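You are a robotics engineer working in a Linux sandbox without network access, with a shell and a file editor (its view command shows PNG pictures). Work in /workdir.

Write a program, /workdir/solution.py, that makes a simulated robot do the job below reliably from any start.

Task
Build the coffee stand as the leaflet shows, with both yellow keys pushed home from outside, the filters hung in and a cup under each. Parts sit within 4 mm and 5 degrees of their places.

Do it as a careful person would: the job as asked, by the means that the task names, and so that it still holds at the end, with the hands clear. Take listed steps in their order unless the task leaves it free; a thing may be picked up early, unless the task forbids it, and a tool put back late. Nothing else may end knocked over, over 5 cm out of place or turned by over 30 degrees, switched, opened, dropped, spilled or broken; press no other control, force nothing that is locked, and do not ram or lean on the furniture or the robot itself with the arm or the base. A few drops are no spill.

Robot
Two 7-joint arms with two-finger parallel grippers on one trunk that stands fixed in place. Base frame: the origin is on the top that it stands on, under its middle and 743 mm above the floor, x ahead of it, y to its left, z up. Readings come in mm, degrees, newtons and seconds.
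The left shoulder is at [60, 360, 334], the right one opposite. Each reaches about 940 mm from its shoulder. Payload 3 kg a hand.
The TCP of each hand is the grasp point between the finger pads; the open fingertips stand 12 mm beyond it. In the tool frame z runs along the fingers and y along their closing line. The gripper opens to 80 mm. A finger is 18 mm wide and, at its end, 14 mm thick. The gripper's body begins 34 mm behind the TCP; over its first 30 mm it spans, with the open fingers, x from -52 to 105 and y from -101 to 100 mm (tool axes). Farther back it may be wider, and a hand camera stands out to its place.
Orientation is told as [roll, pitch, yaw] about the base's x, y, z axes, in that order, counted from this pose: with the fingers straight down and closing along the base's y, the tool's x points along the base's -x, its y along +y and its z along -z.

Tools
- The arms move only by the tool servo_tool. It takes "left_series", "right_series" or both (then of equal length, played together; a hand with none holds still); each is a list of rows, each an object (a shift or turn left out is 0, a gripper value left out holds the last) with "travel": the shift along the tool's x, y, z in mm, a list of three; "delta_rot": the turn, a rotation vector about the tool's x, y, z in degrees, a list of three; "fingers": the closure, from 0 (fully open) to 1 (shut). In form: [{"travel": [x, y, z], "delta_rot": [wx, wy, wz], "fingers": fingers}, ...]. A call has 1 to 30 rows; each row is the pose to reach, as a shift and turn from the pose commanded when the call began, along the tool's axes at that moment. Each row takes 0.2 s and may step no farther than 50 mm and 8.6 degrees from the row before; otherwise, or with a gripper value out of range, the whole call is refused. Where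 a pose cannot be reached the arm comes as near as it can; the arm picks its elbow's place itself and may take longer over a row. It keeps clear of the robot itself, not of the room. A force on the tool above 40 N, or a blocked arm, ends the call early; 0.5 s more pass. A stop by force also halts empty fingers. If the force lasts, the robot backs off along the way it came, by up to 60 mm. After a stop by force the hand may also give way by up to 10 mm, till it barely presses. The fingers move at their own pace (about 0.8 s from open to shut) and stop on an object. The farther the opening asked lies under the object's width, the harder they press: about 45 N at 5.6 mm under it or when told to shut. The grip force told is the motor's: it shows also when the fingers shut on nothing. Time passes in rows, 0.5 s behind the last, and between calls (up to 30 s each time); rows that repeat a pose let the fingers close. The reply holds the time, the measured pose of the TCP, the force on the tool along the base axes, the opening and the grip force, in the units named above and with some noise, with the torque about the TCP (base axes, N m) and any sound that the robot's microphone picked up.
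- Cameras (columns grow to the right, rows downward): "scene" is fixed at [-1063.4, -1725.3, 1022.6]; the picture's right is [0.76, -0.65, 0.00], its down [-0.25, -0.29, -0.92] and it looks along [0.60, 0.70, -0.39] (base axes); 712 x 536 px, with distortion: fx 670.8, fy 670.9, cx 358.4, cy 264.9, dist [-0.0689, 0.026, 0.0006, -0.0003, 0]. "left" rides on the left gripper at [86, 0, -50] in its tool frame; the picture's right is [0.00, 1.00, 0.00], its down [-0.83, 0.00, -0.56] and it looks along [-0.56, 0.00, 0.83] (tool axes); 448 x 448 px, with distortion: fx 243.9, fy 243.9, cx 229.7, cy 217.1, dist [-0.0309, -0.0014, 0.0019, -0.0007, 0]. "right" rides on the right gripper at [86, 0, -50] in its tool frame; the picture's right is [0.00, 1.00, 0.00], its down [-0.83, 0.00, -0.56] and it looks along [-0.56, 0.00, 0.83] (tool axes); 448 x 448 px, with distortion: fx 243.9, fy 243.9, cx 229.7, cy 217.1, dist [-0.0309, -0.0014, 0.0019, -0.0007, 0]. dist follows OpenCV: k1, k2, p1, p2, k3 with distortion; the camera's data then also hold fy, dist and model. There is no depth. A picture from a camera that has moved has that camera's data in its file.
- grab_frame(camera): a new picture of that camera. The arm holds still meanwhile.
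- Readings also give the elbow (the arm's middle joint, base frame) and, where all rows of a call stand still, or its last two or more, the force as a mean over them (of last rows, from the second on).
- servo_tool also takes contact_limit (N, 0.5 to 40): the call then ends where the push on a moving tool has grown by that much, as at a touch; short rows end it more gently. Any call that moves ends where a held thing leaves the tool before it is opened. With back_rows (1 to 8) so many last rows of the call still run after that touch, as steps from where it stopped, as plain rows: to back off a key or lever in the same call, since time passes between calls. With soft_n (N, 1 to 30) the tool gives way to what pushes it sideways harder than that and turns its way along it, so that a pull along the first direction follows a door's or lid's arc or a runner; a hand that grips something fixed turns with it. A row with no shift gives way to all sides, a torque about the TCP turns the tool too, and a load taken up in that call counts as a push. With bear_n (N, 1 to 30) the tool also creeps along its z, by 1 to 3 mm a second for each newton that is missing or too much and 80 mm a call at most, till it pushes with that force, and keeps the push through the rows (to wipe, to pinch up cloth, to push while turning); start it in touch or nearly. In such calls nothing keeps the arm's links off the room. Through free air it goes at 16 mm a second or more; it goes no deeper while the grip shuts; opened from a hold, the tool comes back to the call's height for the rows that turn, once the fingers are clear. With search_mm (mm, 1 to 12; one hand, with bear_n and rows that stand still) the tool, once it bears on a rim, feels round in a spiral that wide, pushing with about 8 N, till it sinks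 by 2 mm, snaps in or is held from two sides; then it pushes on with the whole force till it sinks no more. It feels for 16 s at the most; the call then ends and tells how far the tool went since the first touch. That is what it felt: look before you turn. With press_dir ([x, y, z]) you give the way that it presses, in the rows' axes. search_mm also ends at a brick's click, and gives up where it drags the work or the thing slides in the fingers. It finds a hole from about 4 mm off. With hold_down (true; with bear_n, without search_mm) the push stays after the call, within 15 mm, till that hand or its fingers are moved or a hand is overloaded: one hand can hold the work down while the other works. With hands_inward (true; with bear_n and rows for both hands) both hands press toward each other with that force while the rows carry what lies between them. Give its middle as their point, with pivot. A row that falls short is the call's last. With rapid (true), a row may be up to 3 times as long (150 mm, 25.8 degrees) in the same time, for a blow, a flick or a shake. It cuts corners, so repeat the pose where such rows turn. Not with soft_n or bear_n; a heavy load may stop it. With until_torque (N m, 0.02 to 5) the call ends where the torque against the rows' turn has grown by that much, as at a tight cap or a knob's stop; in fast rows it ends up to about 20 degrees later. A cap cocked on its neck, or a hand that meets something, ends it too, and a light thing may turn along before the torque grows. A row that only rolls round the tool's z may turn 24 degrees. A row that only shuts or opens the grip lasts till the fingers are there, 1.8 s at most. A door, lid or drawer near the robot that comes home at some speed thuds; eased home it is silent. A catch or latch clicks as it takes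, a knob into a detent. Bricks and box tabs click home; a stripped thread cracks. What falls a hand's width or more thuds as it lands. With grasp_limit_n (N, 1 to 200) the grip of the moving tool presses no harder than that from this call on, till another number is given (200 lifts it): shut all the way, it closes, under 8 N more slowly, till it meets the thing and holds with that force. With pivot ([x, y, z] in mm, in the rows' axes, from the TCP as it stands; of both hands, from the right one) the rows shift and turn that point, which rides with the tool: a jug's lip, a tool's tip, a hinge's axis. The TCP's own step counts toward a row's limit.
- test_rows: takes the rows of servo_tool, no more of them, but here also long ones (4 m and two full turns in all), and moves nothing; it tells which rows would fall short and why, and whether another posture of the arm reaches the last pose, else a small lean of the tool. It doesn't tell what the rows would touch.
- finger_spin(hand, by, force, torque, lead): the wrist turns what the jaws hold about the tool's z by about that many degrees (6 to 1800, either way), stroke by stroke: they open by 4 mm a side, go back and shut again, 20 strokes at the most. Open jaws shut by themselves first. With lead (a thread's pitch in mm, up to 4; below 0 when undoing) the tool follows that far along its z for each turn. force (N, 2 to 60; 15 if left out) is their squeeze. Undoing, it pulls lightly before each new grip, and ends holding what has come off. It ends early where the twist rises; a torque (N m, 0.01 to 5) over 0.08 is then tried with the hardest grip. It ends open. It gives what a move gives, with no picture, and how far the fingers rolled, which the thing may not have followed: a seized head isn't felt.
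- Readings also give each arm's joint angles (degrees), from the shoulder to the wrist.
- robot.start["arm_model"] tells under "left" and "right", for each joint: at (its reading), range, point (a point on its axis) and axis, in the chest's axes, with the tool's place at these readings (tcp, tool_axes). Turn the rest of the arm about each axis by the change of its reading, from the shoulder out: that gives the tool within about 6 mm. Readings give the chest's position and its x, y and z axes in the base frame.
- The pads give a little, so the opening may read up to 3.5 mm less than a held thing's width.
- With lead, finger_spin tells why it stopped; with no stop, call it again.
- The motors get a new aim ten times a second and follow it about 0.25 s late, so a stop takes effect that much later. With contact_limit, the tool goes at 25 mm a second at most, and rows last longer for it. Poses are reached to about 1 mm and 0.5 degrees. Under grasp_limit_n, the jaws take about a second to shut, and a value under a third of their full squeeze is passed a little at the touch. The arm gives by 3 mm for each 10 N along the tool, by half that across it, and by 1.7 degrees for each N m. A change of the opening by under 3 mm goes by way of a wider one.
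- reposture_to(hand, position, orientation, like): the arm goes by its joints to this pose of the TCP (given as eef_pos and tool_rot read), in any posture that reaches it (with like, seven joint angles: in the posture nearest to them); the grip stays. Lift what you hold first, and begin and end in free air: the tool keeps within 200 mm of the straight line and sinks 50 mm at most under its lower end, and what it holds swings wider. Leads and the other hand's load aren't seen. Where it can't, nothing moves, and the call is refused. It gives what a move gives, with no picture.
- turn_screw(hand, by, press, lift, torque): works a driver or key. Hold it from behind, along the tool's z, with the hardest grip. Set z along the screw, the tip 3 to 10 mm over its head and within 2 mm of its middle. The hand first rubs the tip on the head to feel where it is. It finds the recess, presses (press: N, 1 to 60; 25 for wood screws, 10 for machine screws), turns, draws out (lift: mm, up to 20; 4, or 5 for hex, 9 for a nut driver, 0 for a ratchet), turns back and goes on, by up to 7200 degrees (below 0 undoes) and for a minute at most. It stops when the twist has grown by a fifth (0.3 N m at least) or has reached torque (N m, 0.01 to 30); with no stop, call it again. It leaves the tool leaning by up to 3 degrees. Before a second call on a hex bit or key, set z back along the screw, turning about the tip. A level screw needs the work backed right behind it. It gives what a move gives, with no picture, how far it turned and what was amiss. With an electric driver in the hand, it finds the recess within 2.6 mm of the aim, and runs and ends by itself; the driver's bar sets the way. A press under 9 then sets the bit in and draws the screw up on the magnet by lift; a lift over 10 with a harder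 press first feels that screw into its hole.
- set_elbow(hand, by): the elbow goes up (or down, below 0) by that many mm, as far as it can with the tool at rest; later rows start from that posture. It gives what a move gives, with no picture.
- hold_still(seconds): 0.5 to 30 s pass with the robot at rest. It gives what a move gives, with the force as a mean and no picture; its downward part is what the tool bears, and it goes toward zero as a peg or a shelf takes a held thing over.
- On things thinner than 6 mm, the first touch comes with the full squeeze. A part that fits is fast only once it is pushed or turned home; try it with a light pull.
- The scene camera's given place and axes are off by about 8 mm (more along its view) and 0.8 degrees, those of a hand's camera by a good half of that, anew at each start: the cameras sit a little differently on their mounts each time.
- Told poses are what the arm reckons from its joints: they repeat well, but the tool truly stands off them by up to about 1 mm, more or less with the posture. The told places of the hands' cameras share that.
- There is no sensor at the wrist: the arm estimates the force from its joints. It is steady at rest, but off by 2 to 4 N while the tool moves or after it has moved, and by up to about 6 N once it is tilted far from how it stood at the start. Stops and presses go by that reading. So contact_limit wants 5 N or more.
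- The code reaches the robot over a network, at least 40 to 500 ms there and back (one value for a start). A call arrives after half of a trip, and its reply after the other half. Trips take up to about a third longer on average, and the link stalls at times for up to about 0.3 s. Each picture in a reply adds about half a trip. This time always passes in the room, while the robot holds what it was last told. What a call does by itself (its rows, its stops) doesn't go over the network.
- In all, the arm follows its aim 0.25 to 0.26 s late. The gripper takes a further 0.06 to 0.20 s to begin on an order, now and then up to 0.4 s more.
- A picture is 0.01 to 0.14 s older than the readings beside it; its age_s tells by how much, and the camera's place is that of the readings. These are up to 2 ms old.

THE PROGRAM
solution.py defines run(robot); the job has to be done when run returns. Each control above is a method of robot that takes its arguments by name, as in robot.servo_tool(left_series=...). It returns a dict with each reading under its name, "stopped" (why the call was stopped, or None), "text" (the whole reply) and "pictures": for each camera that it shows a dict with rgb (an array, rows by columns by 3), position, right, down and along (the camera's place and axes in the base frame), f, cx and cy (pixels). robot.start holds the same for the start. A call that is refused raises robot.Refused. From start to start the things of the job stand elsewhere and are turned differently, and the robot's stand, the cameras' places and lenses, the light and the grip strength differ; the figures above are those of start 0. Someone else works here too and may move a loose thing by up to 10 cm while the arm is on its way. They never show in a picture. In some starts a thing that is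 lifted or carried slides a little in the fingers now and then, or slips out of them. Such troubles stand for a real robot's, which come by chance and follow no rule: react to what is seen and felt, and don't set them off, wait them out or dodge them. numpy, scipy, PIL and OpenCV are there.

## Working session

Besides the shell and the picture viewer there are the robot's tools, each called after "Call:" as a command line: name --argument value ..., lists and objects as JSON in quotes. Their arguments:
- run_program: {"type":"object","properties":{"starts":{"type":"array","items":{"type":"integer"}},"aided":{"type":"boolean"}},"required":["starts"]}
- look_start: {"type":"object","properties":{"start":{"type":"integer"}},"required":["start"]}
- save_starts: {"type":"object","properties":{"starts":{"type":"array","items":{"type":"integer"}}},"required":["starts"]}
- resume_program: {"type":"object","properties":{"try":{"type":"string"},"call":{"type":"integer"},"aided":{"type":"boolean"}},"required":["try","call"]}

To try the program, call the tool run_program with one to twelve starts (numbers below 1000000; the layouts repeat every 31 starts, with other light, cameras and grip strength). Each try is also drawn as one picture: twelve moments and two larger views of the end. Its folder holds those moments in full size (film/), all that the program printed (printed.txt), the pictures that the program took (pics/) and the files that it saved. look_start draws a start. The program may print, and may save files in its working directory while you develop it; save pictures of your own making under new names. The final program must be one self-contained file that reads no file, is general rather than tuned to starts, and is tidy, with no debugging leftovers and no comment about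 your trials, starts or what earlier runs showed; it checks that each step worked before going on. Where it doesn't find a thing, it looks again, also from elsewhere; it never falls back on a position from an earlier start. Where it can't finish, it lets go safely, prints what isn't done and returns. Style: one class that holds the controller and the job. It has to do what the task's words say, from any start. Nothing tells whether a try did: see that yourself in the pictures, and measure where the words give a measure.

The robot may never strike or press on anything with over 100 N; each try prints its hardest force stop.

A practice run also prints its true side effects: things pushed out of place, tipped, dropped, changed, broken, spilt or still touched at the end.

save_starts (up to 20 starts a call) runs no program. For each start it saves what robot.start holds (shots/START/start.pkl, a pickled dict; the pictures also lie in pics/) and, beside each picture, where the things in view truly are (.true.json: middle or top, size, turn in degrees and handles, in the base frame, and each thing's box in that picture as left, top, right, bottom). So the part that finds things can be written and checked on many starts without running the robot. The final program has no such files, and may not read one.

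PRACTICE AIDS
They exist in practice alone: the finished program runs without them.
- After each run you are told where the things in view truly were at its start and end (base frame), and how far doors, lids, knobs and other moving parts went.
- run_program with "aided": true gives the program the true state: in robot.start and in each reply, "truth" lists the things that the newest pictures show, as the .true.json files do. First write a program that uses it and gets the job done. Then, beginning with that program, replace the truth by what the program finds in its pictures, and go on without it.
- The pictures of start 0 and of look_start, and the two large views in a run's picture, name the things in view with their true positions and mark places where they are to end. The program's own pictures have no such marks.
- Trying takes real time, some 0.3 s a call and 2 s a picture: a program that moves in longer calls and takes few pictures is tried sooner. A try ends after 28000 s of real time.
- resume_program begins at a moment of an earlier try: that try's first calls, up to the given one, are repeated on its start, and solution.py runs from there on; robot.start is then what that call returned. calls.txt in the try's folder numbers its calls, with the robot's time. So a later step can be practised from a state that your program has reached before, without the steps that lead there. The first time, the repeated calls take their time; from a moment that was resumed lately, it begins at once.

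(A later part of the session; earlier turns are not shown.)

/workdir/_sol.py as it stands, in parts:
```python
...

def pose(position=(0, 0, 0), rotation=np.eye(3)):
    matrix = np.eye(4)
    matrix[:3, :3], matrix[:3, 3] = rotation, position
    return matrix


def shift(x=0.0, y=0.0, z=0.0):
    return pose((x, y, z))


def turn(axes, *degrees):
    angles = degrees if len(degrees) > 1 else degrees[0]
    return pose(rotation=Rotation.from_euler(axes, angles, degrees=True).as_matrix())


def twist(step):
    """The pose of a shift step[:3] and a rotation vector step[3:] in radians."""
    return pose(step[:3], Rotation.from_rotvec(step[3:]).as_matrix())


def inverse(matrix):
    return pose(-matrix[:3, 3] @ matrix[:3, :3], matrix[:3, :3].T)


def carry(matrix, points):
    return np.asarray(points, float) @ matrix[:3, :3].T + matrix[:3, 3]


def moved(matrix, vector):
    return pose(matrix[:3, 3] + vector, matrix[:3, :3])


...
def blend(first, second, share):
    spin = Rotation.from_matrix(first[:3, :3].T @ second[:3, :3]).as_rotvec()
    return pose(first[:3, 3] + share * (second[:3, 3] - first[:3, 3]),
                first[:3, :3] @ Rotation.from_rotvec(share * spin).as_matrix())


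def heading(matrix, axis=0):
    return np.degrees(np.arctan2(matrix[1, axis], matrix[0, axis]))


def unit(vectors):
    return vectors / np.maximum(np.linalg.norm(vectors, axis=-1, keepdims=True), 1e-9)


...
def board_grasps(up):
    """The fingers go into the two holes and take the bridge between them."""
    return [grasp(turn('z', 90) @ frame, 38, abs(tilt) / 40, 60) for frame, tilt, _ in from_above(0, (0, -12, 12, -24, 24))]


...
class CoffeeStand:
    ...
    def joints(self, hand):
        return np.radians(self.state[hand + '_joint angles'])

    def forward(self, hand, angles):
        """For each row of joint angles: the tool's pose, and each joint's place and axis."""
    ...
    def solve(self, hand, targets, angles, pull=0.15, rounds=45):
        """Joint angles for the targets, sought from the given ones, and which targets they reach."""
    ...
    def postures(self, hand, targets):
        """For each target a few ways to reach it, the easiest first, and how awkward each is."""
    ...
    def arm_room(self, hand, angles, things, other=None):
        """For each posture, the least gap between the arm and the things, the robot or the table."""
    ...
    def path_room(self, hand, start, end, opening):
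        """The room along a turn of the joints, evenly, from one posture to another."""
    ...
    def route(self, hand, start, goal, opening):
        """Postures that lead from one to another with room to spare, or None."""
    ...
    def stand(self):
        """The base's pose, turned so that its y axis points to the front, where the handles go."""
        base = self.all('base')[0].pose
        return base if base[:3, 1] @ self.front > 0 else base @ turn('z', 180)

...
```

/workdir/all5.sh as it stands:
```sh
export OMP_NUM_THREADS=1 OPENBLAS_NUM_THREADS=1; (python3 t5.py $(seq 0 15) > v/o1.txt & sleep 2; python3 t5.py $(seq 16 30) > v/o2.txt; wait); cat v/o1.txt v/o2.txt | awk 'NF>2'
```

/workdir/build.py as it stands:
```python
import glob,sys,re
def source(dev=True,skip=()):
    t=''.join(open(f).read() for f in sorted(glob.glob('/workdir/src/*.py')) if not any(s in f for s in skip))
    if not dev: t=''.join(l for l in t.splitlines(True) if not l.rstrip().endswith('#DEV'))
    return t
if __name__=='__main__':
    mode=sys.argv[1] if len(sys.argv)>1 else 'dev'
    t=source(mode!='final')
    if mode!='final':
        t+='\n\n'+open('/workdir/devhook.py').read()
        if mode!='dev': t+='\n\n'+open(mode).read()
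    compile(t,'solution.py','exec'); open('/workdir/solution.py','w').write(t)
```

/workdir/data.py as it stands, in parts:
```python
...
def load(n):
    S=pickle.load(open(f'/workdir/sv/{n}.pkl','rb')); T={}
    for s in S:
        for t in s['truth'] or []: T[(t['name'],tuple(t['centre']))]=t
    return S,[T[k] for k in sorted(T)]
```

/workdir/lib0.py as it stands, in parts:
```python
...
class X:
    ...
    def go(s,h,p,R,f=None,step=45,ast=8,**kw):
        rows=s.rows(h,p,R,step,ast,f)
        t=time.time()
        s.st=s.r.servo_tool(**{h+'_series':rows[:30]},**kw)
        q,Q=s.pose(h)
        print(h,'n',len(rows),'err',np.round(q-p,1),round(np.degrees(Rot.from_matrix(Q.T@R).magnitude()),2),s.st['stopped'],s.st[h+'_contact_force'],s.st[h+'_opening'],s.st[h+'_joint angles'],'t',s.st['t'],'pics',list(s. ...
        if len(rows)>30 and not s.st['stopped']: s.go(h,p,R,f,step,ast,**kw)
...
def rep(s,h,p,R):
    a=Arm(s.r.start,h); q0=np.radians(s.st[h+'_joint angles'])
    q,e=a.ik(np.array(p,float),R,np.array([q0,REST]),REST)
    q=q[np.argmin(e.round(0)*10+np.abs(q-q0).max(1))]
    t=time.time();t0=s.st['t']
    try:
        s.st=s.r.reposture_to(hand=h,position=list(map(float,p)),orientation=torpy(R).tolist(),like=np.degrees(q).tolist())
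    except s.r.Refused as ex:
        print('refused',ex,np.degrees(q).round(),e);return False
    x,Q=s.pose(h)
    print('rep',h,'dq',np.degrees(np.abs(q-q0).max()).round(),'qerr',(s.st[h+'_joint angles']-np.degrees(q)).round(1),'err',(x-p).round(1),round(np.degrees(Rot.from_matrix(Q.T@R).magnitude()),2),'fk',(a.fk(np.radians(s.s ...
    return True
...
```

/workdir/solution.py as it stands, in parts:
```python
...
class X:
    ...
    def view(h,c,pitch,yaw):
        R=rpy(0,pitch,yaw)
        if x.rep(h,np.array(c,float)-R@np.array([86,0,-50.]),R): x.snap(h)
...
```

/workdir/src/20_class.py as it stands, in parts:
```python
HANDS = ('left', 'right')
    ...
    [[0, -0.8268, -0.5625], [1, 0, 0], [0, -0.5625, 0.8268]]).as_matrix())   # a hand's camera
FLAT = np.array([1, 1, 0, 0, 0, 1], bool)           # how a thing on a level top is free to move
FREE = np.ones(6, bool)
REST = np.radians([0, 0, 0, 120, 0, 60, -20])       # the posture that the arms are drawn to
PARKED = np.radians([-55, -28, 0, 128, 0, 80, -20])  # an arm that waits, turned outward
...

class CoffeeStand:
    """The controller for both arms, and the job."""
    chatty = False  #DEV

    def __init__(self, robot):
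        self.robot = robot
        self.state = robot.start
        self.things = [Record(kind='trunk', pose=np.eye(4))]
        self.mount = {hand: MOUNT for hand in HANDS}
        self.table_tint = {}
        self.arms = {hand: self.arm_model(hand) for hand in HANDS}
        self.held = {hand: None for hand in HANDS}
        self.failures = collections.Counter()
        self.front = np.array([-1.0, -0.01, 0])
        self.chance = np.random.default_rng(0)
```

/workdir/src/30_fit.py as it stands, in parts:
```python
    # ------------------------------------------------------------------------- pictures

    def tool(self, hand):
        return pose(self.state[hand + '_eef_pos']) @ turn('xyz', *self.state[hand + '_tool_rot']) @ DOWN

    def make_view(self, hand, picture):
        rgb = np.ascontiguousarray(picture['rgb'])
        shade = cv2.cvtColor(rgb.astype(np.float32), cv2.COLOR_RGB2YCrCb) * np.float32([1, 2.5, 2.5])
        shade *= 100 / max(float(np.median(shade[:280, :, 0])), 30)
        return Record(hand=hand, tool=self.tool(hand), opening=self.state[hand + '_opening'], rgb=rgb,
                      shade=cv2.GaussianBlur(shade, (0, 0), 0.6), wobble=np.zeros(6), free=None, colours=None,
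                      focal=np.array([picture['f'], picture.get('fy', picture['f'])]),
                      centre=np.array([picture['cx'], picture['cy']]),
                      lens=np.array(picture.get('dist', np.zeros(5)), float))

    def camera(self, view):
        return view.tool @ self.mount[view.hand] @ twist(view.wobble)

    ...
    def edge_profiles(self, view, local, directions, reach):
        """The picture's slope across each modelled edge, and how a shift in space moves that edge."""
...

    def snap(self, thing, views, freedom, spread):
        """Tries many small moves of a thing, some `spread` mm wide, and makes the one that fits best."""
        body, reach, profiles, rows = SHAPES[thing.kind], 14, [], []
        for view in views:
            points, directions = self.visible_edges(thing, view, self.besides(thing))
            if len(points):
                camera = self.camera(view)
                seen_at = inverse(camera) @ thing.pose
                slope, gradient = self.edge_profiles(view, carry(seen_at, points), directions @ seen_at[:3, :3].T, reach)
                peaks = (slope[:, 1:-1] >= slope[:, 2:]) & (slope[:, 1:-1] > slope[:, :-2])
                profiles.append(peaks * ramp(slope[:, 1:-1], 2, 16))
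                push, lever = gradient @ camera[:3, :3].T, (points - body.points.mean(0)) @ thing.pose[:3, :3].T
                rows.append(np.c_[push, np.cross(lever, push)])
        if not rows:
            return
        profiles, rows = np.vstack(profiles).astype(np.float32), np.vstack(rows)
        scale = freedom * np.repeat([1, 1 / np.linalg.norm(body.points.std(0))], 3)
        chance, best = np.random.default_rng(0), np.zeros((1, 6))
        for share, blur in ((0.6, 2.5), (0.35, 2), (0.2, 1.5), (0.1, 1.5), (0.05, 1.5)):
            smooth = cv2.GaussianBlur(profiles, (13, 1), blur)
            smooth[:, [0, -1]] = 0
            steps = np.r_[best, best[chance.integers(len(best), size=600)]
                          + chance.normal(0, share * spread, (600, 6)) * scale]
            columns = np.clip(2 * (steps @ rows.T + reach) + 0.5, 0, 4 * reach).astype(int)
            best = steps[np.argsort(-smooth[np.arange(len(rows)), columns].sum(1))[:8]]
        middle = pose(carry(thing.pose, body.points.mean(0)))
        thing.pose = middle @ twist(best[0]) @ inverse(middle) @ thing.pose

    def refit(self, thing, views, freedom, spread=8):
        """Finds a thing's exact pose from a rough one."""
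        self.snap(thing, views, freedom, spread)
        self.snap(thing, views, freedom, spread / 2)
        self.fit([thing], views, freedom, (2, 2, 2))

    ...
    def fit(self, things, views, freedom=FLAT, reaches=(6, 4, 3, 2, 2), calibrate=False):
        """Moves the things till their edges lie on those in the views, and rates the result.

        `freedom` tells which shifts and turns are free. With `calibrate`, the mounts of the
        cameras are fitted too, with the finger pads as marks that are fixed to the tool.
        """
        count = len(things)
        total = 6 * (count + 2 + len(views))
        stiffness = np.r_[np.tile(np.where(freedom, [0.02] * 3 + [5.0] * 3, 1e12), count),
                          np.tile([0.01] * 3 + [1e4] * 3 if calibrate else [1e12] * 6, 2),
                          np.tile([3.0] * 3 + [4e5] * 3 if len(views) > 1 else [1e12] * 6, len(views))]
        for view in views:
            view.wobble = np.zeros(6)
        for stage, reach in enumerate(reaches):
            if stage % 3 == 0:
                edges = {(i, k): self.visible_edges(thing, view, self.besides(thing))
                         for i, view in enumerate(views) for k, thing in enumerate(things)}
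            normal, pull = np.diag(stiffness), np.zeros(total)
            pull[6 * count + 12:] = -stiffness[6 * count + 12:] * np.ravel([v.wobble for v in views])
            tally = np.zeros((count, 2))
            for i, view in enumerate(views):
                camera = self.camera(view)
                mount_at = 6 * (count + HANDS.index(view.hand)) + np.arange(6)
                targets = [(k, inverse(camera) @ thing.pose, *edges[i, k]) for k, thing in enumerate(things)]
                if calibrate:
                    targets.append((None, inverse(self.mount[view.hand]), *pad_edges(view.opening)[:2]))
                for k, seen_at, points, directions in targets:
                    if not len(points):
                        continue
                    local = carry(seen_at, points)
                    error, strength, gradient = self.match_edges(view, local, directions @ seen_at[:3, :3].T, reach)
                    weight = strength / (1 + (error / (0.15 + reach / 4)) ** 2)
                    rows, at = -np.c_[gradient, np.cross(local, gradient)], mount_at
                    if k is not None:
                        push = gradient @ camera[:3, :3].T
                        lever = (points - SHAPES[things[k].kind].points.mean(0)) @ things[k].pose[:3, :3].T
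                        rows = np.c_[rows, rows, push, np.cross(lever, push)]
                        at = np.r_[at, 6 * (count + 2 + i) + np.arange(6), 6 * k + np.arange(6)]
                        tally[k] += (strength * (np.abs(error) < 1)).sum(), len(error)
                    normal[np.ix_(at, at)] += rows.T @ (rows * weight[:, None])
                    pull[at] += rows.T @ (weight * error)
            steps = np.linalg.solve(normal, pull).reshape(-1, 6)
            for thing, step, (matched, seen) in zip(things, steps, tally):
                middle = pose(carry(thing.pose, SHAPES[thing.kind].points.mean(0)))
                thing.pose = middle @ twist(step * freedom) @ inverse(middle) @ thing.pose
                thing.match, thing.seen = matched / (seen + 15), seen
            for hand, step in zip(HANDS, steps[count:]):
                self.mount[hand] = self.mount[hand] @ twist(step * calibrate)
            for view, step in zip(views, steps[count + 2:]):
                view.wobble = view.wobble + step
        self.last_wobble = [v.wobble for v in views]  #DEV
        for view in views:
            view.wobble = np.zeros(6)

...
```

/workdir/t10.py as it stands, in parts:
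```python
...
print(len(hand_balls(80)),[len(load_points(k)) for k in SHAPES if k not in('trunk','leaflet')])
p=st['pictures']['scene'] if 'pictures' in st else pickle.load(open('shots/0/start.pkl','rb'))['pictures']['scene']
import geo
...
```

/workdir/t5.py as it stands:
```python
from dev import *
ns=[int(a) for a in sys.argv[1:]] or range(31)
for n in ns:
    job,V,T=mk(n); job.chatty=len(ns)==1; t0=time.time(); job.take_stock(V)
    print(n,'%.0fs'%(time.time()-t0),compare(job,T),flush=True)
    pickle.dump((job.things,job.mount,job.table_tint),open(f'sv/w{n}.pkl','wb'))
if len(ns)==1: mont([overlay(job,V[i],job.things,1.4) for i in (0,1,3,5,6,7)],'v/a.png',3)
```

View /workdir/v/m.png

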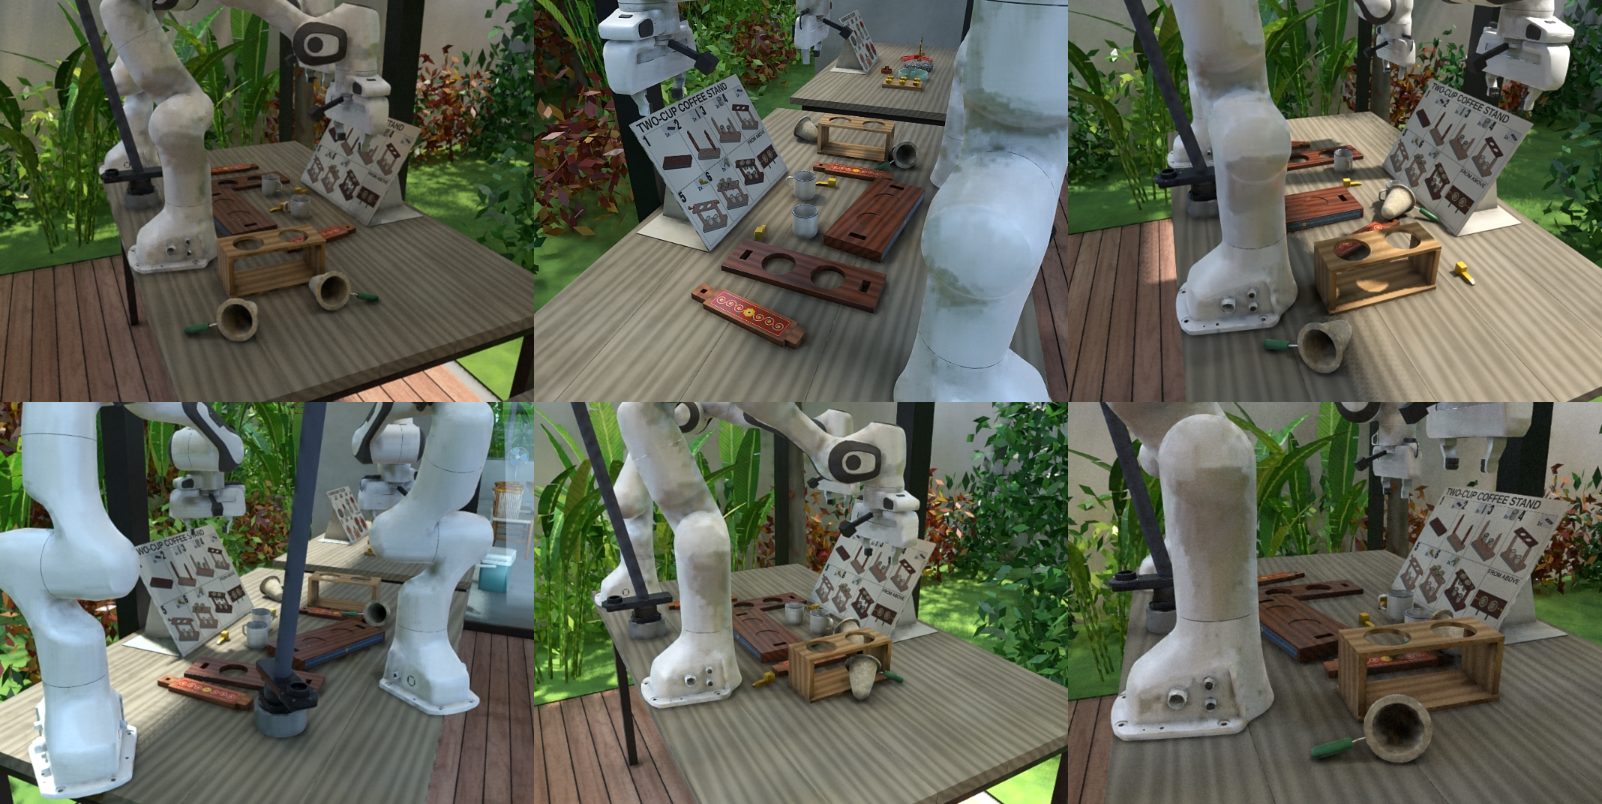

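```bash
cd /workdir && python3 - <<'E'
import re
s=open('src/30_fit.py').read()
s=s.replace('''        scale = freedom * np.repeat([1, 1 / np.linalg.norm(body.points.std(0))], 3)
''','''        scale = freedom * np.repeat([1, 1 / np.linalg.norm(body.points.std(0))], 3)
''')
# pivot frames and a real prior
s=s.replace('''    def snap(self, thing, views, freedom, spread):
        """Tries many small moves of a thing, some `spread` mm wide, and makes the one that fits best."""
        body, reach, profiles, rows = SHAPES[thing.kind], 14, [], []
''','''    def pivot(self, thing):
        """The frame in which a thing's freedom is told: the tool that holds it, else its middle."""
        holder = self.holder(thing)
        return self.tool(holder) if holder else pose(carry(thing.pose, SHAPES[thing.kind].points.mean(0)))

    def holder(self, thing):
        return next((hand for hand in HANDS if self.held[hand] is thing), None)

    @staticmethod
    def leverage(pivot, camera, local, gradient):
        """How shifts and turns in the pivot's frame move edges that are given in a camera's frame."""
        between = inverse(pivot) @ camera
        push = gradient @ between[:3, :3].T
        return np.c_[push, np.cross(carry(between, local), push)]

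    def snap(self, thing, views, freedom, spread):
        """Tries many small moves of a thing, some `spread` mm wide, and makes the one that fits best."""
        body, pivot, reach, profiles, rows = SHAPES[thing.kind], self.pivot(thing), 14, [], []
''')
s=s.replace('''                slope, gradient = self.edge_profiles(view, carry(seen_at, points), directions @ seen_at[:3, :3].T, reach)
''','''                local = carry(seen_at, points)
                slope, gradient = self.edge_profiles(view, local, directions @ seen_at[:3, :3].T, reach)
''')
s=s.replace('''                push, lever = gradient @ camera[:3, :3].T, (points - body.points.mean(0)) @ thing.pose[:3, :3].T
                rows.append(np.c_[push, np.cross(lever, push)])
''','''                rows.append(self.leverage(pivot, camera, local, gradient))
''')
s=s.replace('''        middle = pose(carry(thing.pose, body.points.mean(0)))
        thing.pose = middle @ twist(best[0]) @ inverse(middle) @ thing.pose
''','''        thing.pose = pivot @ twist(best[0]) @ inverse(pivot) @ thing.pose
''')
s=s.replace('''        `freedom` tells which shifts and turns are free. With `calibrate`, the mounts of the
        cameras are fitted too, with the finger pads as marks that are fixed to the tool.
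''','''        `freedom` tells, from 0 to 1, how free each shift and turn is. With `calibrate`, the mounts
        of the cameras are fitted too, with the finger pads as marks that are fixed to the tool.
''')
s=s.replace('''np.tile(np.where(freedom, [0.02] * 3 + [5.0] * 3, 1e12), count),''','''np.tile(np.repeat([0.02, 5.0], 3) / (freedom + 1e-6) ** 2, count),''')
s=s.replace('''        for view in views:
            view.wobble = np.zeros(6)
        for stage, reach''','''        pivots, gone = [self.pivot(thing) for thing in things], np.zeros(total)
        for stage, reach''')
s=s.replace('''            normal, pull = np.diag(stiffness), np.zeros(total)
            pull[6 * count + 12:] = -stiffness[6 * count + 12:] * np.ravel([v.wobble for v in views])
            tally = np.zeros((count, 2))
''','''            normal, pull, tally = np.diag(stiffness), -stiffness * gone, np.zeros((count, 2))
''')
s=s.replace('''                        push = gradient @ camera[:3, :3].T
                        lever = (points - SHAPES[things[k].kind].points.mean(0)) @ things[k].pose[:3, :3].T
                        rows = np.c_[rows, rows, push, np.cross(lever, push)]
''','''                        rows = np.c_[rows, rows, self.leverage(pivots[k], camera, local, gradient)]
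''')
s=s.replace('''tally[k] += (strength * (np.abs(error) < 1)).sum(), len(error)''','''tally[k] += (strength * (np.abs(error) < np.maximum(1, 220 / local[:, 2]))).sum(), len(error)''')
s=s.replace('''            for thing, step, (matched, seen) in zip(things, steps, tally):
                middle = pose(carry(thing.pose, SHAPES[thing.kind].points.mean(0)))
                thing.pose = middle @ twist(step * freedom) @ inverse(middle) @ thing.pose
''','''            gone += steps.ravel()
            for thing, pivot, step, (matched, seen) in zip(things, pivots, steps, tally):
                thing.pose = pivot @ twist(step) @ inverse(pivot) @ thing.pose
''')
open('src/30_fit.py','w').write(s)
s=open('src/20_class.py').read()
s=s.replace("FLAT = np.array([1, 1, 0, 0, 0, 1], bool)           # how a thing on a level top is free to move\nFREE = np.ones(6, bool)\n",
"FLAT = np.array([1.0, 1, 0, 0, 0, 1])               # how a thing on a level top is free to move\nHELD = np.array([1, 0.04, 1, 0.03, 1, 0.03])        # and how one between the pads is\nFREE = np.ones(6)\n")
open('src/20_class.py','w').write(s)
E
cat > src/70_move.py <<'E'

    # ------------------------------------------------------------------- moving the arms

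    def act(self, control, **arguments):
        """Calls a control and notes the readings; tells why the call was stopped, or None."""
        self.state = getattr(self.robot, control)(**arguments)
        for hand, thing in self.held.items():
            if thing:
                thing.pose = self.tool(hand) @ thing.in_hand
        return self.state['stopped']

    def opening(self, hand):
        return self.state[hand + '_opening']

    def force(self, hand):
        return np.array(self.state[hand + '_contact_force'])

    def slide(self, hand, target, speed=120, **options):
        """Moves the tool straight to a pose; tells why it was stopped on the way, or None."""
        start = self.tool(hand)
        distance, angle = gap(start, target)
        count = int(min(max(5 * distance / speed, angle / 5), 29)) + 1
        steps = [inverse(start) @ blend(start, target, (i + 1) / count) for i in range(count)]
        rows = [dict(travel=step[:3, 3].tolist(),
                     delta_rot=Rotation.from_matrix(step[:3, :3]).as_rotvec(degrees=True).tolist()) for step in steps]
        return self.act('servo_tool', **{hand + '_series': rows}, **options)

    def feel(self, hand, target, limit=7):
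        """Moves the tool slowly toward a pose till it touches something; tells how far short it stays."""
        self.slide(hand, target, 25, contact_limit=limit)
        return gap(self.tool(hand), target)[0]

    def set_fingers(self, hand, opening, **options):
        self.act('servo_tool', **{hand + '_series': [dict(fingers=1 - opening / 80)]}, **options)

    def swing(self, hand, goal):
        """Turns the joints evenly to a posture, in pieces that keep close to that way."""
        start = self.joints(hand)
        for angles in np.linspace(start, goal, int(np.abs(goal - start).max() / 1.0) + 2)[1:]:
            tool = self.forward(hand, angles)[0][0]
            angles_told = Rotation.from_matrix((tool @ DOWN)[:3, :3]).as_euler('xyz', degrees=True)
            try:
                stopped = self.act('reposture_to', hand=hand, position=tool[:3, 3].tolist(),
                                   orientation=angles_told.tolist(), like=np.degrees(angles).tolist())
            except self.robot.Refused as refusal:
                stopped = str(refusal)
            if stopped:
                raise Setback(f'the {hand} arm was stopped on its way: {stopped}')

    def travel(self, hand, goal):
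        """Brings an arm to a posture through free air, with the other one out of its way."""
        partner = HANDS[hand == 'left']
        if np.abs(self.joints(hand) - goal).max() < 0.01:
            return
        way = self.route(hand, self.joints(hand), goal, self.opening(hand))
        if way is None:
            raise Setback(f'no free way for the {hand} arm')
        for angles in way:
            self.swing(hand, angles)

    def look(self, hand):
        return self.make_view(hand, self.robot.grab_frame(camera=hand)['pictures'][hand])
E
python3 - <<'E'
s=open('/workdir/src/20_class.py').read()
s=s.replace('''class CoffeeStand:''','''Setback = RuntimeError      # a step went wrong, and has to be tried anew


class CoffeeStand:''')
open('/workdir/src/20_class.py','w').write(s)
E
cat > devhook.py <<'E'
# ---- dev only
import sys, time, pickle, os, traceback
np.set_printoptions(precision=1, suppress=True, linewidth=200)
class Dev(CoffeeStand):
    def __init__(self, robot):
        self.logf = open('log.txt', 'w'); self.t0 = time.time(); self.ncall = 0; self.shots = []; self.truth = robot.start.get('truth')
        super().__init__(robot)
    def log(self, *a):
        print('[%d %.0fs r%.0f]' % (self.ncall, self.state['t'], time.time() - self.t0), *a, file=self.logf, flush=True)
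    def act(self, control, **k):
        self.ncall += 1
        h = k.get('hand') or ('left' if 'left_series' in k else 'right')
        try:
            r = super().act(control, **k)
        except self.robot.Refused as e:
            self.log(' ', control, h, 'REFUSED', e); raise
        s = self.state
        extra = {a: b for a, b in k.items() if a not in ('hand', 'left_series', 'right_series', 'position', 'orientation', 'like')}
        if control == 'reposture_to': extra = 'dq=%.0f' % np.abs(np.array(k['like']) - s[h + '_joint angles']).max()
        snd = [l for l in s['text'].splitlines() if 'sound' in l.lower() or 'heard' in l.lower() or 'micro' in l.lower()]
        self.log(' ', control[:5], h[0], extra, s[h + '_eef_pos'], 'F', s[h + '_contact_force'], 'op', s[h + '_opening'], r or '', *snd)
        if self.chatty or 'search_mm' in k or 'bear_n' in k: self.log('     TEXT', s['text'][:260].replace('\n', ' | '))
        return r
    def look(self, hand):
        self.ncall += 1
        r = self.robot.grab_frame(camera=hand); self.truth = r.get('truth')
        self.shots.append(dict(cam=hand, pic=r['pictures'][hand], st={k: v for k, v in self.state.items() if k != 'pictures'}, truth=r.get('truth'), call=self.ncall,
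                               things=[Record(**vars(t)) for t in self.things], mount=dict(self.mount), tint=dict(self.table_tint), held={h: next((i for i, t in enumerate(self.things) if t is self.held[h]), None) for h in HANDS}))
        pickle.dump(self.shots[-1], open('shot%03d.pkl' % self.ncall, 'wb'))
        self.log('  look', hand[0])
        return self.make_view(hand, r['pictures'][hand])
    def load_world(self, n):
        th, self.mount, self.table_tint = pickle.load(open('/workdir/sv/w%d.pkl' % n, 'rb'))
        self.things = [t for t in th if t.kind != 'filter'] + pickle.load(open('/workdir/sv/filters.pkl', 'rb'))[n]
        for u in self.all('upright'):
            if abs(heading(u.pose)) > 90: u.pose = u.pose @ shift(228) @ turn('z', 180)
def start_no():
    return int(os.getcwd().split('start')[-1].split('_')[0])
def run(robot):
    job = Dev(robot)
    pickle.dump({k: v for k, v in robot.start.items() if k != 'pictures'}, open('start.pkl', 'wb'))
    try:
        main(job)
    except Exception:
        job.log(traceback.format_exc()); print(traceback.format_exc()[-600:])
def main(job):
    job.build()
E
cat > e1.py <<'E'
def main(job):
    n=start_no(); job.load_world(n)
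    def to(h,T):
        q,c=job.postures(h,[T]); job.travel(h,q[0,0]); job.slide(h,T)
    job.travel('right',PARKED)
    job.log(job.state['text'])
    if n==1:
      for q1 in (-55,-110,-150):
        q=PARKED.copy(); q[0]=np.radians(q1); q[1]=np.radians(-28 if q1==-55 else 0); q[3]=np.radians(128 if q1==-55 else 100); job.travel('right',q)
        for yaw in (0,90):
            to('left',shift(330,-330,230)@turn('z',yaw)@DOWN)
            T=job.tool('left'); d=T[:3,:3].T@np.array([-10.,0,0])
            r=job.robot.test_rows(left_series=[dict(travel=(d*k).tolist()) for k in range(1,26)])
            job.log(q1,yaw,job.state['right_joint angles'],r['text'][:500])
            ang=job.solve('left',np.array([moved(T,(-10*k,0,0)) for k in range(1,20)]),np.tile(job.joints('left'),(19,1)),pull=0)[0]
            job.log(job.arm_room('left',ang,job.things[:1]))
        job.travel('left',PARKED)
    else:
        # push the base, lift the rack
        job.travel('left',PARKED)
        rack=job.all('rack')[0]
        G=min([rack.pose@shift(z=86)@g.pose for g in board_grasps(None)[:2]],key=lambda T:job.postures('right',[T])[1][0,0])
        job.set_fingers('right',60)
        to('right',G@shift(z=-90)); v=job.look('right'); job.refit(rack,[v],FLAT); job.log('rack',rack.match,rack.seen)
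        G=min([rack.pose@shift(z=86)@g.pose for g in board_grasps(None)[:2]],key=lambda T:gap(T,G)[1])
        job.slide('right',G@shift(z=-25)); job.log(job.feel('right',G)); job.set_fingers('right',0); job.act('hold_still',seconds=1); job.log(job.state['text'])
        job.log(job.feel('right',moved(G,(0,0,30)),20)); job.act('hold_still',seconds=1); job.log(job.state['text']); job.look('right')
        job.feel('right',moved(G,(0,-20,30)),10); job.feel('right',moved(G,(0,-20,-2)),8); job.set_fingers('right',60); job.slide('right',moved(G,(0,-20,100))); job.look('right')
        job.travel('right',PARKED)
        S=job.stand()
        job.set_fingers('left',80)
        c=[S@shift(0,65+9+10,20)@turn('z',y)@DOWN for y in (90,-90)]
        G=min(c,key=lambda T:job.postures('left',[T])[1][0,0])
        to('left',G@shift(z=-90)); job.look('left'); job.feel('left',G)
        for k in range(1,5):
            job.feel('left',moved(G,-S[:3,1]*18*k),15)
        job.slide('left',moved(job.tool('left'),(-10,0,120))); job.look('left')
E
python3 build.py e1.py && bash all5.sh | tail -40
```

```text
1 8s !!fi 244.5/1/0.78
8 7s !!fi 438.6/15/0.75
11 11s !!fi 173.4/-0/0.85
14 10s !!fi 346.3/1/0.67 !!ke 5.2/-1/0.65
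16 6s !!fi 271.4/52/0.73
17 7s !!fi 11.6/15/0.64
18 10s !!le 6.4/0/0.72
20 8s !!fi 230.9/9/0.79
21 9s filter:MISSING filter:MISSING
23 6s !!fi 9.6/12/0.64
26 8s !!fi 104.4/1/0.80 !!ra 5.9/-1/0.54
27 5s !!up 17.6/180/0.56
28 10s !!fi 351.4/1/0.78
30 9s !!ra 7.3/-0/0.50
```

Call:
run_program --starts '[1,28]' --aided true

```text
start 1: the program ran to its end; ended at 92 s after 51 calls; force stops 0; side effects: none; picture: runs/010_start1/film.png
truly, at the start (base frame, mm): coffee stand base middle [219.0, -206.0, 15.0], turned -85.0 degrees; filter board middle [343.0, 45.0, 7.0], turned 1.0 degrees; painted upright middle [344.0, 199.0, 7.0], turned -2.0 degrees; tenon key middle [494.0, -105.0, 11.0], turned -172.0 degrees; enamel cup middle [404.0, -76.0, 29.0], turned -68.0 degrees; cloth filter middle [46.0, -688.0, 17.0], turned 147.0 degrees; painted upright middle [384.0, -429.0, 7.0], turned 10.0 degrees; tenon key middle [364.0, -208.0, 11.0], turned 0.0 degrees; enamel cup middle [395.0, -267.0, 29.0], turned 170.0 degrees; cloth filter middle [291.0, -680.0, 17.0], turned -6.0 degrees; leaflet middle [639.0, -200.0, 133.0], turned -90.0 degrees; filter drying rack middle [189.0, -563.0, 50.0], turned -92.0 degrees
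truly, at the end (base frame, mm): coffee stand base middle [219.0, -206.0, 15.0], turned -85.0 degrees; filter board middle [343.0, 45.0, 7.0], turned 1.0 degrees; painted upright middle [344.0, 199.0, 7.0], turned -2.0 degrees; tenon key middle [494.0, -105.0, 11.0], turned -172.0 degrees; enamel cup middle [404.0, -76.0, 29.0], turned -68.0 degrees; cloth filter middle [46.0, -688.0, 17.0], turned 147.0 degrees; painted upright middle [384.0, -429.0, 7.0], turned 10.0 degrees; tenon key middle [364.0, -208.0, 11.0], turned 0.0 degrees; enamel cup middle [395.0, -267.0, 29.0], turned 170.0 degrees; cloth filter middle [291.0, -680.0, 17.0], turned -6.0 degrees

start 28: the program ran to its end; ended at 61 s after 35 calls; force stops 0; side effects: none; picture: runs/010_start28/film.png
truly, at the start (base frame, mm): coffee stand base middle [258.0, -46.0, 15.0], turned -90.0 degrees; filter board middle [232.0, 204.0, 7.0], turned 2.0 degrees; painted upright middle [242.0, 353.0, 7.0], turned -15.0 degrees; tenon key middle [375.0, 7.0, 11.0], turned -78.0 degrees; enamel cup middle [463.0, 97.0, 29.0], turned -69.0 degrees; painted upright middle [317.0, -310.0, 7.0], turned 10.0 degrees; tenon key middle [435.0, -230.0, 11.0], turned -132.0 degrees; enamel cup middle [460.0, -25.0, 29.0], turned -57.0 degrees; cloth filter middle [468.0, -522.0, 17.0], turned 17.0 degrees; leaflet middle [639.0, -50.0, 133.0], turned -90.0 degrees; filter drying rack middle [300.0, -418.0, 50.0], turned -97.0 degrees
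truly, at the end (base frame, mm): coffee stand base middle [292.0, -47.0, 15.0], turned -90.0 degrees; filter board middle [232.0, 204.0, 7.0], turned 2.0 degrees; painted upright middle [242.0, 353.0, 7.0], turned -15.0 degrees; tenon key middle [375.0, 7.0, 11.0], turned -78.0 degrees; enamel cup middle [463.0, 97.0, 29.0], turned -69.0 degrees; cloth filter middle [187.0, -313.0, 56.0], turned -58.0 degrees; painted upright middle [317.0, -310.0, 7.0], turned 10.0 degrees; tenon key middle [435.0, -230.0, 11.0], turned -132.0 degrees; enamel cup middle [460.0, -25.0, 29.0], turned -57.0 degrees; cloth filter middle [468.0, -522.0, 17.0], turned 17.0 degrees; filter drying rack middle [300.0, -418.0, 50.0], turned -97.0 degrees; leaflet middle [639.0, -50.0, 133.0], turned -90.0 degrees
```

```bash
cd /workdir && cut -c1-420 runs/010_start1/log.txt | grep -v "repos l" | tail -42; echo; cut -c1-200 runs/010_start28/log.txt | grep -v "^left_\|^right_\|^chest"
```

```text
[1 2s r1]   repos r dq=2 [292.1, -691.1, 459.6] F [1.5, 0.0, -0.1] op 80.0 
[1 2s r1] t: 1.5
left_eef_pos: [556.1, -63.5, 352.2]
left_tool_rot: [0.0, 0.0, 0.0]
left_contact_force: [-1.1, -0.7, -0.3]
left_ft_torque: [0.11, -0.09, 0.01]
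left_opening: 80.0
left_finger_force: 0.1
left_joint angles: [37.2, 17.7, 3.7, 91.9, -1.2, 70.4, 41.2]
left_elbow: [196.0, 250.0, 609.9]
right_eef_pos: [292.1, -691.1, 459.6]
right_tool_rot: [0.1, -0.2, -35.2]
right_contact_force: [1.5, 0.0, -0.1]
right_ft_torque: [-0.07, 0.22, 0.09]
right_opening: 80.0
right_finger_force: 0.0
right_joint angles: [-52.8, -28.2, -1.7, 128.2, -0.7, 79.9, -19.1]
right_elbow: [12.2, -300.1, 651.0]
chest position: [-0.0, -0.0, 333.9]
chest axes: [[1.0, -0.0002, 0.0], [0.0002, 1.0, 0.0], [0.0, 0.0, 1.0]]
[2 2s r2]   repos r dq=2 [292.5, -691.4, 459.4] F [0.2, 1.3, -0.7] op 80.0 
[4 5s r5]   servo l {} [330.6, -330.1, 229.6] F [-0.8, -2.0, 0.4] op 80.0 
[4 5s r6] -55 0 [-52.8, -28.1, -1.7, 128.1, -0.9, 79.9, -19.1] left hand would fall short: row 6, 7, 8, 9, 10, 11, 12, 13, 14, 15, 16, 17, 18, 19, 20, 21, 22, 23, 24, 25 (row 6: the arm would meet the other arm; short by 9.0 mm and 0.0 degrees; no clear posture reaches the last pose from here)
[4 5s r6] [ 16.7   7.5  -1.4 -10.2 -18.6 -26.6 -34.  -40.6 -46.  -53.1 -59.7 -64.4 -66.4 -65.  -66.1 -66.9 -71.3 -72.8 -70.1]
[10 16s r19]   servo l {} [330.6, -329.8, 230.0] F [-0.8, -2.7, 0.1] op 80.0 
[10 16s r20] -55 90 [-52.8, -28.1, -1.7, 128.1, -0.9, 79.9, -19.1] left hand would fall short: row 5, 6, 7, 8, 9, 10, 11, 12, 13, 14, 15, 16, 17, 18, 19, 20, 21, 22, 23, 24, 25 (row 5: the arm would meet the other arm; short by 10.0 mm and 0.0 degrees; no clear posture reaches the last pose from here)
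[10 16s r20] [ 19.    9.5  -0.   -9.4 -18.6 -27.5 -36.2 -44.3 -51.6 -57.7 -61.9 -63.4 -61.9 -59.6 -64.8 -71.8 -77.6 -81.6 -83.2]
[15 27s r32]   repos r dq=1 [124.1, -840.0, 468.4] F [0.1, -0.4, 1.1] op 80.0 
[16 29s r34]   repos r dq=5 [-133.0, -888.9, 457.2] F [0.8, -0.2, -0.1] op 80.0 
[20 38s r42]   servo l {} [328.8, -329.8, 230.1] F [0.2, -2.7, -0.8] op 80.0 
[20 38s r43] -110 0 [-104.8, 0.1, -5.2, 99.9, -0.1, 80.1, -19.9] left hand would fall short: row 7, 8, 9, 10, 11, 12, 13, 14, 15, 16, 17, 18, 19, 20, 21, 22, 23, 24, 25 (row 7: the arm would meet the other arm; short by 9.0 mm and 0.0 degrees; no clear posture reaches the last pose from here)
[20 38s r43] [ 21.4  13.7   5.9  -2.8 -11.2 -19.2 -26.7 -33.4 -39.2 -43.7 -46.5 -47.4 -46.2 -43.6 -48.  -50.6 -54.4 -58.6 -66. ]
[26 50s r52]   servo l {} [329.9, -330.2, 230.4] F [0.7, -1.5, 1.7] op 80.0 
[26 50s r53] -110 90 [-104.7, 0.1, -5.2, 99.9, -0.1, 80.1, -19.9] left hand would fall short: row 5, 6, 7, 8, 9, 10, 11, 12, 13, 14, 15, 16, 17, 18, 19, 20, 21, 22, 23, 24, 25 (row 5: the arm would meet the other arm; short by 9.0 mm and 0.0 degrees; no clear posture reaches the last pose from here)
[26 50s r53] [ 11.3   2.1  -6.9 -15.7 -24.2 -32.2 -39.6 -46.  -51.1 -54.4 -55.4 -53.9 -53.7 -55.3 -54.4 -58.4 -60.4 -57.4 -62.6]
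[31 60s r62]   repos r dq=30 [-426.5, -642.5, 457.9] F [-0.1, 1.2, 1.0] op 80.0 
[35 70s r70]   servo l {} [330.2, -330.6, 229.5] F [0.8, -0.6, -0.8] op 80.0 
[35 70s r71] -150 0 [-119.9, -0.3, -29.8, 100.4, 0.0, 79.6, -20.0] left hand would fall short: row 9, 10, 11, 12, 13, 14, 15, 16, 17, 18, 19, 20, 21, 22, 23, 24, 25 (row 9: the arm would meet the other arm; short by 11.0 mm and 0.0 degrees; no clear posture reaches the last pose from here)
[35 70s r71] [ 32.   26.9  18.4  10.1   2.1  -5.5 -12.5 -18.9 -24.5 -29.  -32.2 -33.9 -34.1 -32.7 -37.7 -45.6 -52.7 -58.4 -62. ]
[41 82s r81]   servo l {} [329.7, -330.0, 230.4] F [1.1, -3.0, 0.1] op 80.0 
[41 82s r81] -150 90 [-119.9, -0.3, -29.9, 100.4, 0.0, 79.7, -20.0] left hand would fall short: row 6, 7, 8, 9, 10, 11, 12, 13, 14, 15, 16, 17, 18, 19, 20, 21, 22, 23, 24, 25 (row 6: the arm would meet the other arm; short by 8.0 mm and 0.0 degrees; no clear posture reaches the last pose from here)
[41 82s r81] [ 21.   12.1   3.4  -5.1 -13.2 -20.8 -27.8 -33.9 -38.9 -42.6 -44.4 -44.4 -42.4 -44.1 -50.8 -58.2 -59.9 -57.3 -60.3]

[1 2s r3]   repos r dq=2 [291.7, -691.9, 459.1] F [-0.6, 0.7, 0.8] op 80.0 
[1 2s r3] t: 2.5
[2 5s r5]   repos l dq=0 [492.2, 507.5, 381.7] F [1.0, 0.7, -0.5] op 80.0 
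[3 6s r6]   repos l dq=2 [291.9, 691.8, 459.6] F [1.4, -0.2, 0.3] op 80.0 
[4 8s r9]   servo r {} [292.1, -691.9, 459.0] F [-2.2, -0.2, 1.1] op 60.1 
[5 10s r11]   repos r dq=0 [362.7, -556.6, 384.9] F [-2.3, 0.9, 0.1] op 60.1 
[6 12s r13]   repos r dq=0 [363.6, -428.7, 301.8] F [0.4, 0.0, 2.2] op 60.1 
[7 16s r18]   servo r {} [310.2, -420.3, 208.9] F [0.7, -0.9, 0.9] op 60.1 
[8 16s r20]   look r
[8 16s r20] rack 0.8899474650512248 258.0
[9 18s r21]   servo r {} [310.3, -420.3, 209.0] F [0.5, -1.2, 0.8] op 60.1 
[10 19s r23]   servo r {'contact_limit': 7} [310.5, -420.4, 207.8] F [0.6, -0.9, 1.4] op 60.1 
[10 19s r23] 108.53221025670632
[11 20s r24]   servo r {} [310.5, -420.4, 207.8] F [0.6, -1.0, 1.2] op 0.0 
[12 22s r26]   hold_ r {'seconds': 1} [310.5, -420.4, 207.8] F [0.7, -0.9, 1.3] op 0.0 
[12 22s r26] t: 22.2
[13 23s r27]   servo r {'contact_limit': 20} [310.5, -420.4, 207.8] F [0.7, -0.6, 1.2] op 0.0 
[13 23s r27] 78.73525679839354
[14 25s r29]   hold_ r {'seconds': 1} [310.5, -420.4, 207.8] F [0.7, -0.8, 1.4] op 0.0 
[14 25s r29] t: 25.0
[15 25s r30]   look r
[16 28s r32]   servo r {'contact_limit': 10} [306.6, -430.6, 167.5] F [0.5, 0.9, 2.1] op 0.0 
[17 30s r33]   servo r {'contact_limit': 8} [307.3, -433.6, 148.9] F [-1.4, 1.7, 2.4] op 0.0 
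[18 32s r35]   servo r {} [307.3, -433.6, 148.9] F [-1.2, 2.0, 2.4] op 60.5 
[19 33s r36]   servo r {} [300.2, -439.1, 200.4] F [-2.9, 1.0, -0.7] op 60.5 
[20 33s r37]   look r
[21 35s r39]   repos r dq=1 [300.3, -439.3, 340.2] F [1.4, 2.6, -0.4] op 60.5 
[22 37s r41]   repos r dq=2 [304.0, -506.3, 456.1] F [-1.2, 1.3, 0.8] op 60.5 
[23 39s r43]   repos r dq=2 [292.0, -692.3, 459.4] F [-0.6, 2.0, 0.6] op 60.5 
[24 40s r43]   servo l {} [291.8, 691.7, 459.6] F [1.2, 0.7, -0.4] op 80.0 
[25 43s r45]   repos l dq=0 [511.7, 293.3, 274.8] F [0.9, 1.1, 0.6] op 80.0 
[26 45s r47]   repos l dq=5 [173.6, -46.1, 109.9] F [1.2, 1.1, -0.1] op 80.0 
[27 46s r48]   servo l {} [175.3, -45.8, 110.0] F [0.1, 0.4, 0.0] op 80.0 
[28 46s r50]   look l
[29 51s r53]   servo l {'contact_limit': 7} [173.0, -46.0, 20.2] F [0.8, 0.8, 1.4] op 80.0 
[30 53s r55]   servo l {'contact_limit': 15} [186.0, -46.2, 19.7] F [-1.0, 0.0, 0.3] op 80.0 stopped in row 4 (left hand): the force on the tool changed by as much as was asked; the commanded pose now
[31 55s r56]   servo l {'contact_limit': 15} [190.5, -45.9, 20.3] F [0.1, -0.6, 0.8] op 80.0 stopped in row 4 (left hand): the force on the tool changed by as much as was asked; the commanded pose now
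[32 56s r58]   servo l {'contact_limit': 15} [197.5, -45.9, 20.6] F [1.1, 0.5, 0.2] op 80.0 stopped in row 4 (left hand): the force on the tool changed by as much as was asked; the commanded pose now 
[33 58s r60]   servo l {'contact_limit': 15} [212.9, -46.5, 20.3] F [1.6, -0.4, 0.6] op 80.0 stopped in row 6 (left hand): the force on the tool changed by as much as was asked; the commanded pose now
[34 60s r62]   servo l {} [203.0, -45.8, 140.7] F [1.4, 0.1, -1.0] op 80.0 
[35 60s r63]   look l
```

```bash
cd /workdir
cat > e2.py <<'E'
import re
def main(job):
    n=start_no(); job.load_world(n); data=[]; rng=np.random.default_rng(n)
    def to(h,T):
        q,c=job.postures(h,[T]); job.travel(h,q[0,0]); job.slide(h,T)
    if n in (1,2):
        h=HANDS[n==1]; o=HANDS[n!=1]
        job.travel(o,PARKED)
        for k in range(22):
            for _ in range(200):
                T=shift(rng.uniform(280,480),rng.uniform(-700,-100) if n==1 else rng.uniform(-400,200),rng.uniform(200,300))@turn('z',rng.uniform(0,360))@turn('y',rng.choice([0,20,35,50,65]))@turn('z',rng.choice([0,180,90,-90],p=[.4,.4,.1,.1]))@DOWN
                q,c=job.postures(h,[T])
                if c[0,0]<2.5 and job.path_room(h,q[0,0],q[0,0],80)[0][0]>20: break
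            try: job.travel(h,q[0,0])
            except Setback as e: job.log(e); continue
            T=job.tool(h); p=T[:3,3]
            tg=[(60,-360,p[2]),(60,-360,60),(p[0],p[1],-80),(150,-360,0),(150,-200,0),(130,-520,0)] if n==1 else [(60,-360,p[2]),(60,-360,60),(160,-330,30),(60,360,100),(0,0,200),(100,-150,30),(500,-600,20)]
            for t in tg:
                w=unit(np.array(t,float)-p)*10; d=T[:3,:3].T@w
                r=job.robot.test_rows(**{h+'_series':[dict(travel=(d*k).tolist()) for k in range(1,31)]})
                data.append(dict(h=h,q=job.joints(h),o=job.joints(o),T=T,w=w,text=r['text']))
            pickle.dump(data,open('data.pkl','wb'))
    else:
        job.travel('right',PARKED)
        S=job.stand(); base=job.all('base')[0]; tilt={25:0,28:24}[n]
        job.set_fingers('left',60)
        c=[S@turn('z',90)@shift(z=SEAT_Z+12*np.cos(np.radians(tilt))+9*np.sin(np.radians(tilt)))@turn('y',-tilt)@turn('z',y)@DOWN for y in (0,180)]
        G=min(c,key=lambda T:job.postures('left',[T])[1][0,0])
        to('left',G@shift(z=-90)); v=job.look('left'); S0=base.pose.copy(); job.refit(base,[v],FLAT); job.log('base',base.match,base.pose[:3,3]); G=base.pose@inverse(S0)@G
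        job.slide('left',moved(G,(0,0,12))); job.log('G',G[:3,3]); job.feel('left',moved(G,(0,0,-8)),6); job.act('hold_still',seconds=1)
        job.set_fingers('left',0); job.look('left'); G=job.tool('left')
        for d,yaw in (((-30,0,0),0),((-60,0,0),0),((-90,0,0),0),((-90,-30,0),0),((-90,-30,0),10),((-60,-30,0),0)):
            job.slide('left',pose(G[:3,3]+d,turn('z',yaw)[:3,:3]@G[:3,:3]),40); job.log(job.state['left_tool_rot'],job.state['left_ft_torque']); job.look('left'); job.log([t for t in job.truth if 'base' in t['name']])
        job.set_fingers('left',60); job.slide('left',moved(job.tool('left'),(0,0,120))); job.look('left')
E
python3 build.py e2.py
```

```text
(no output)
```

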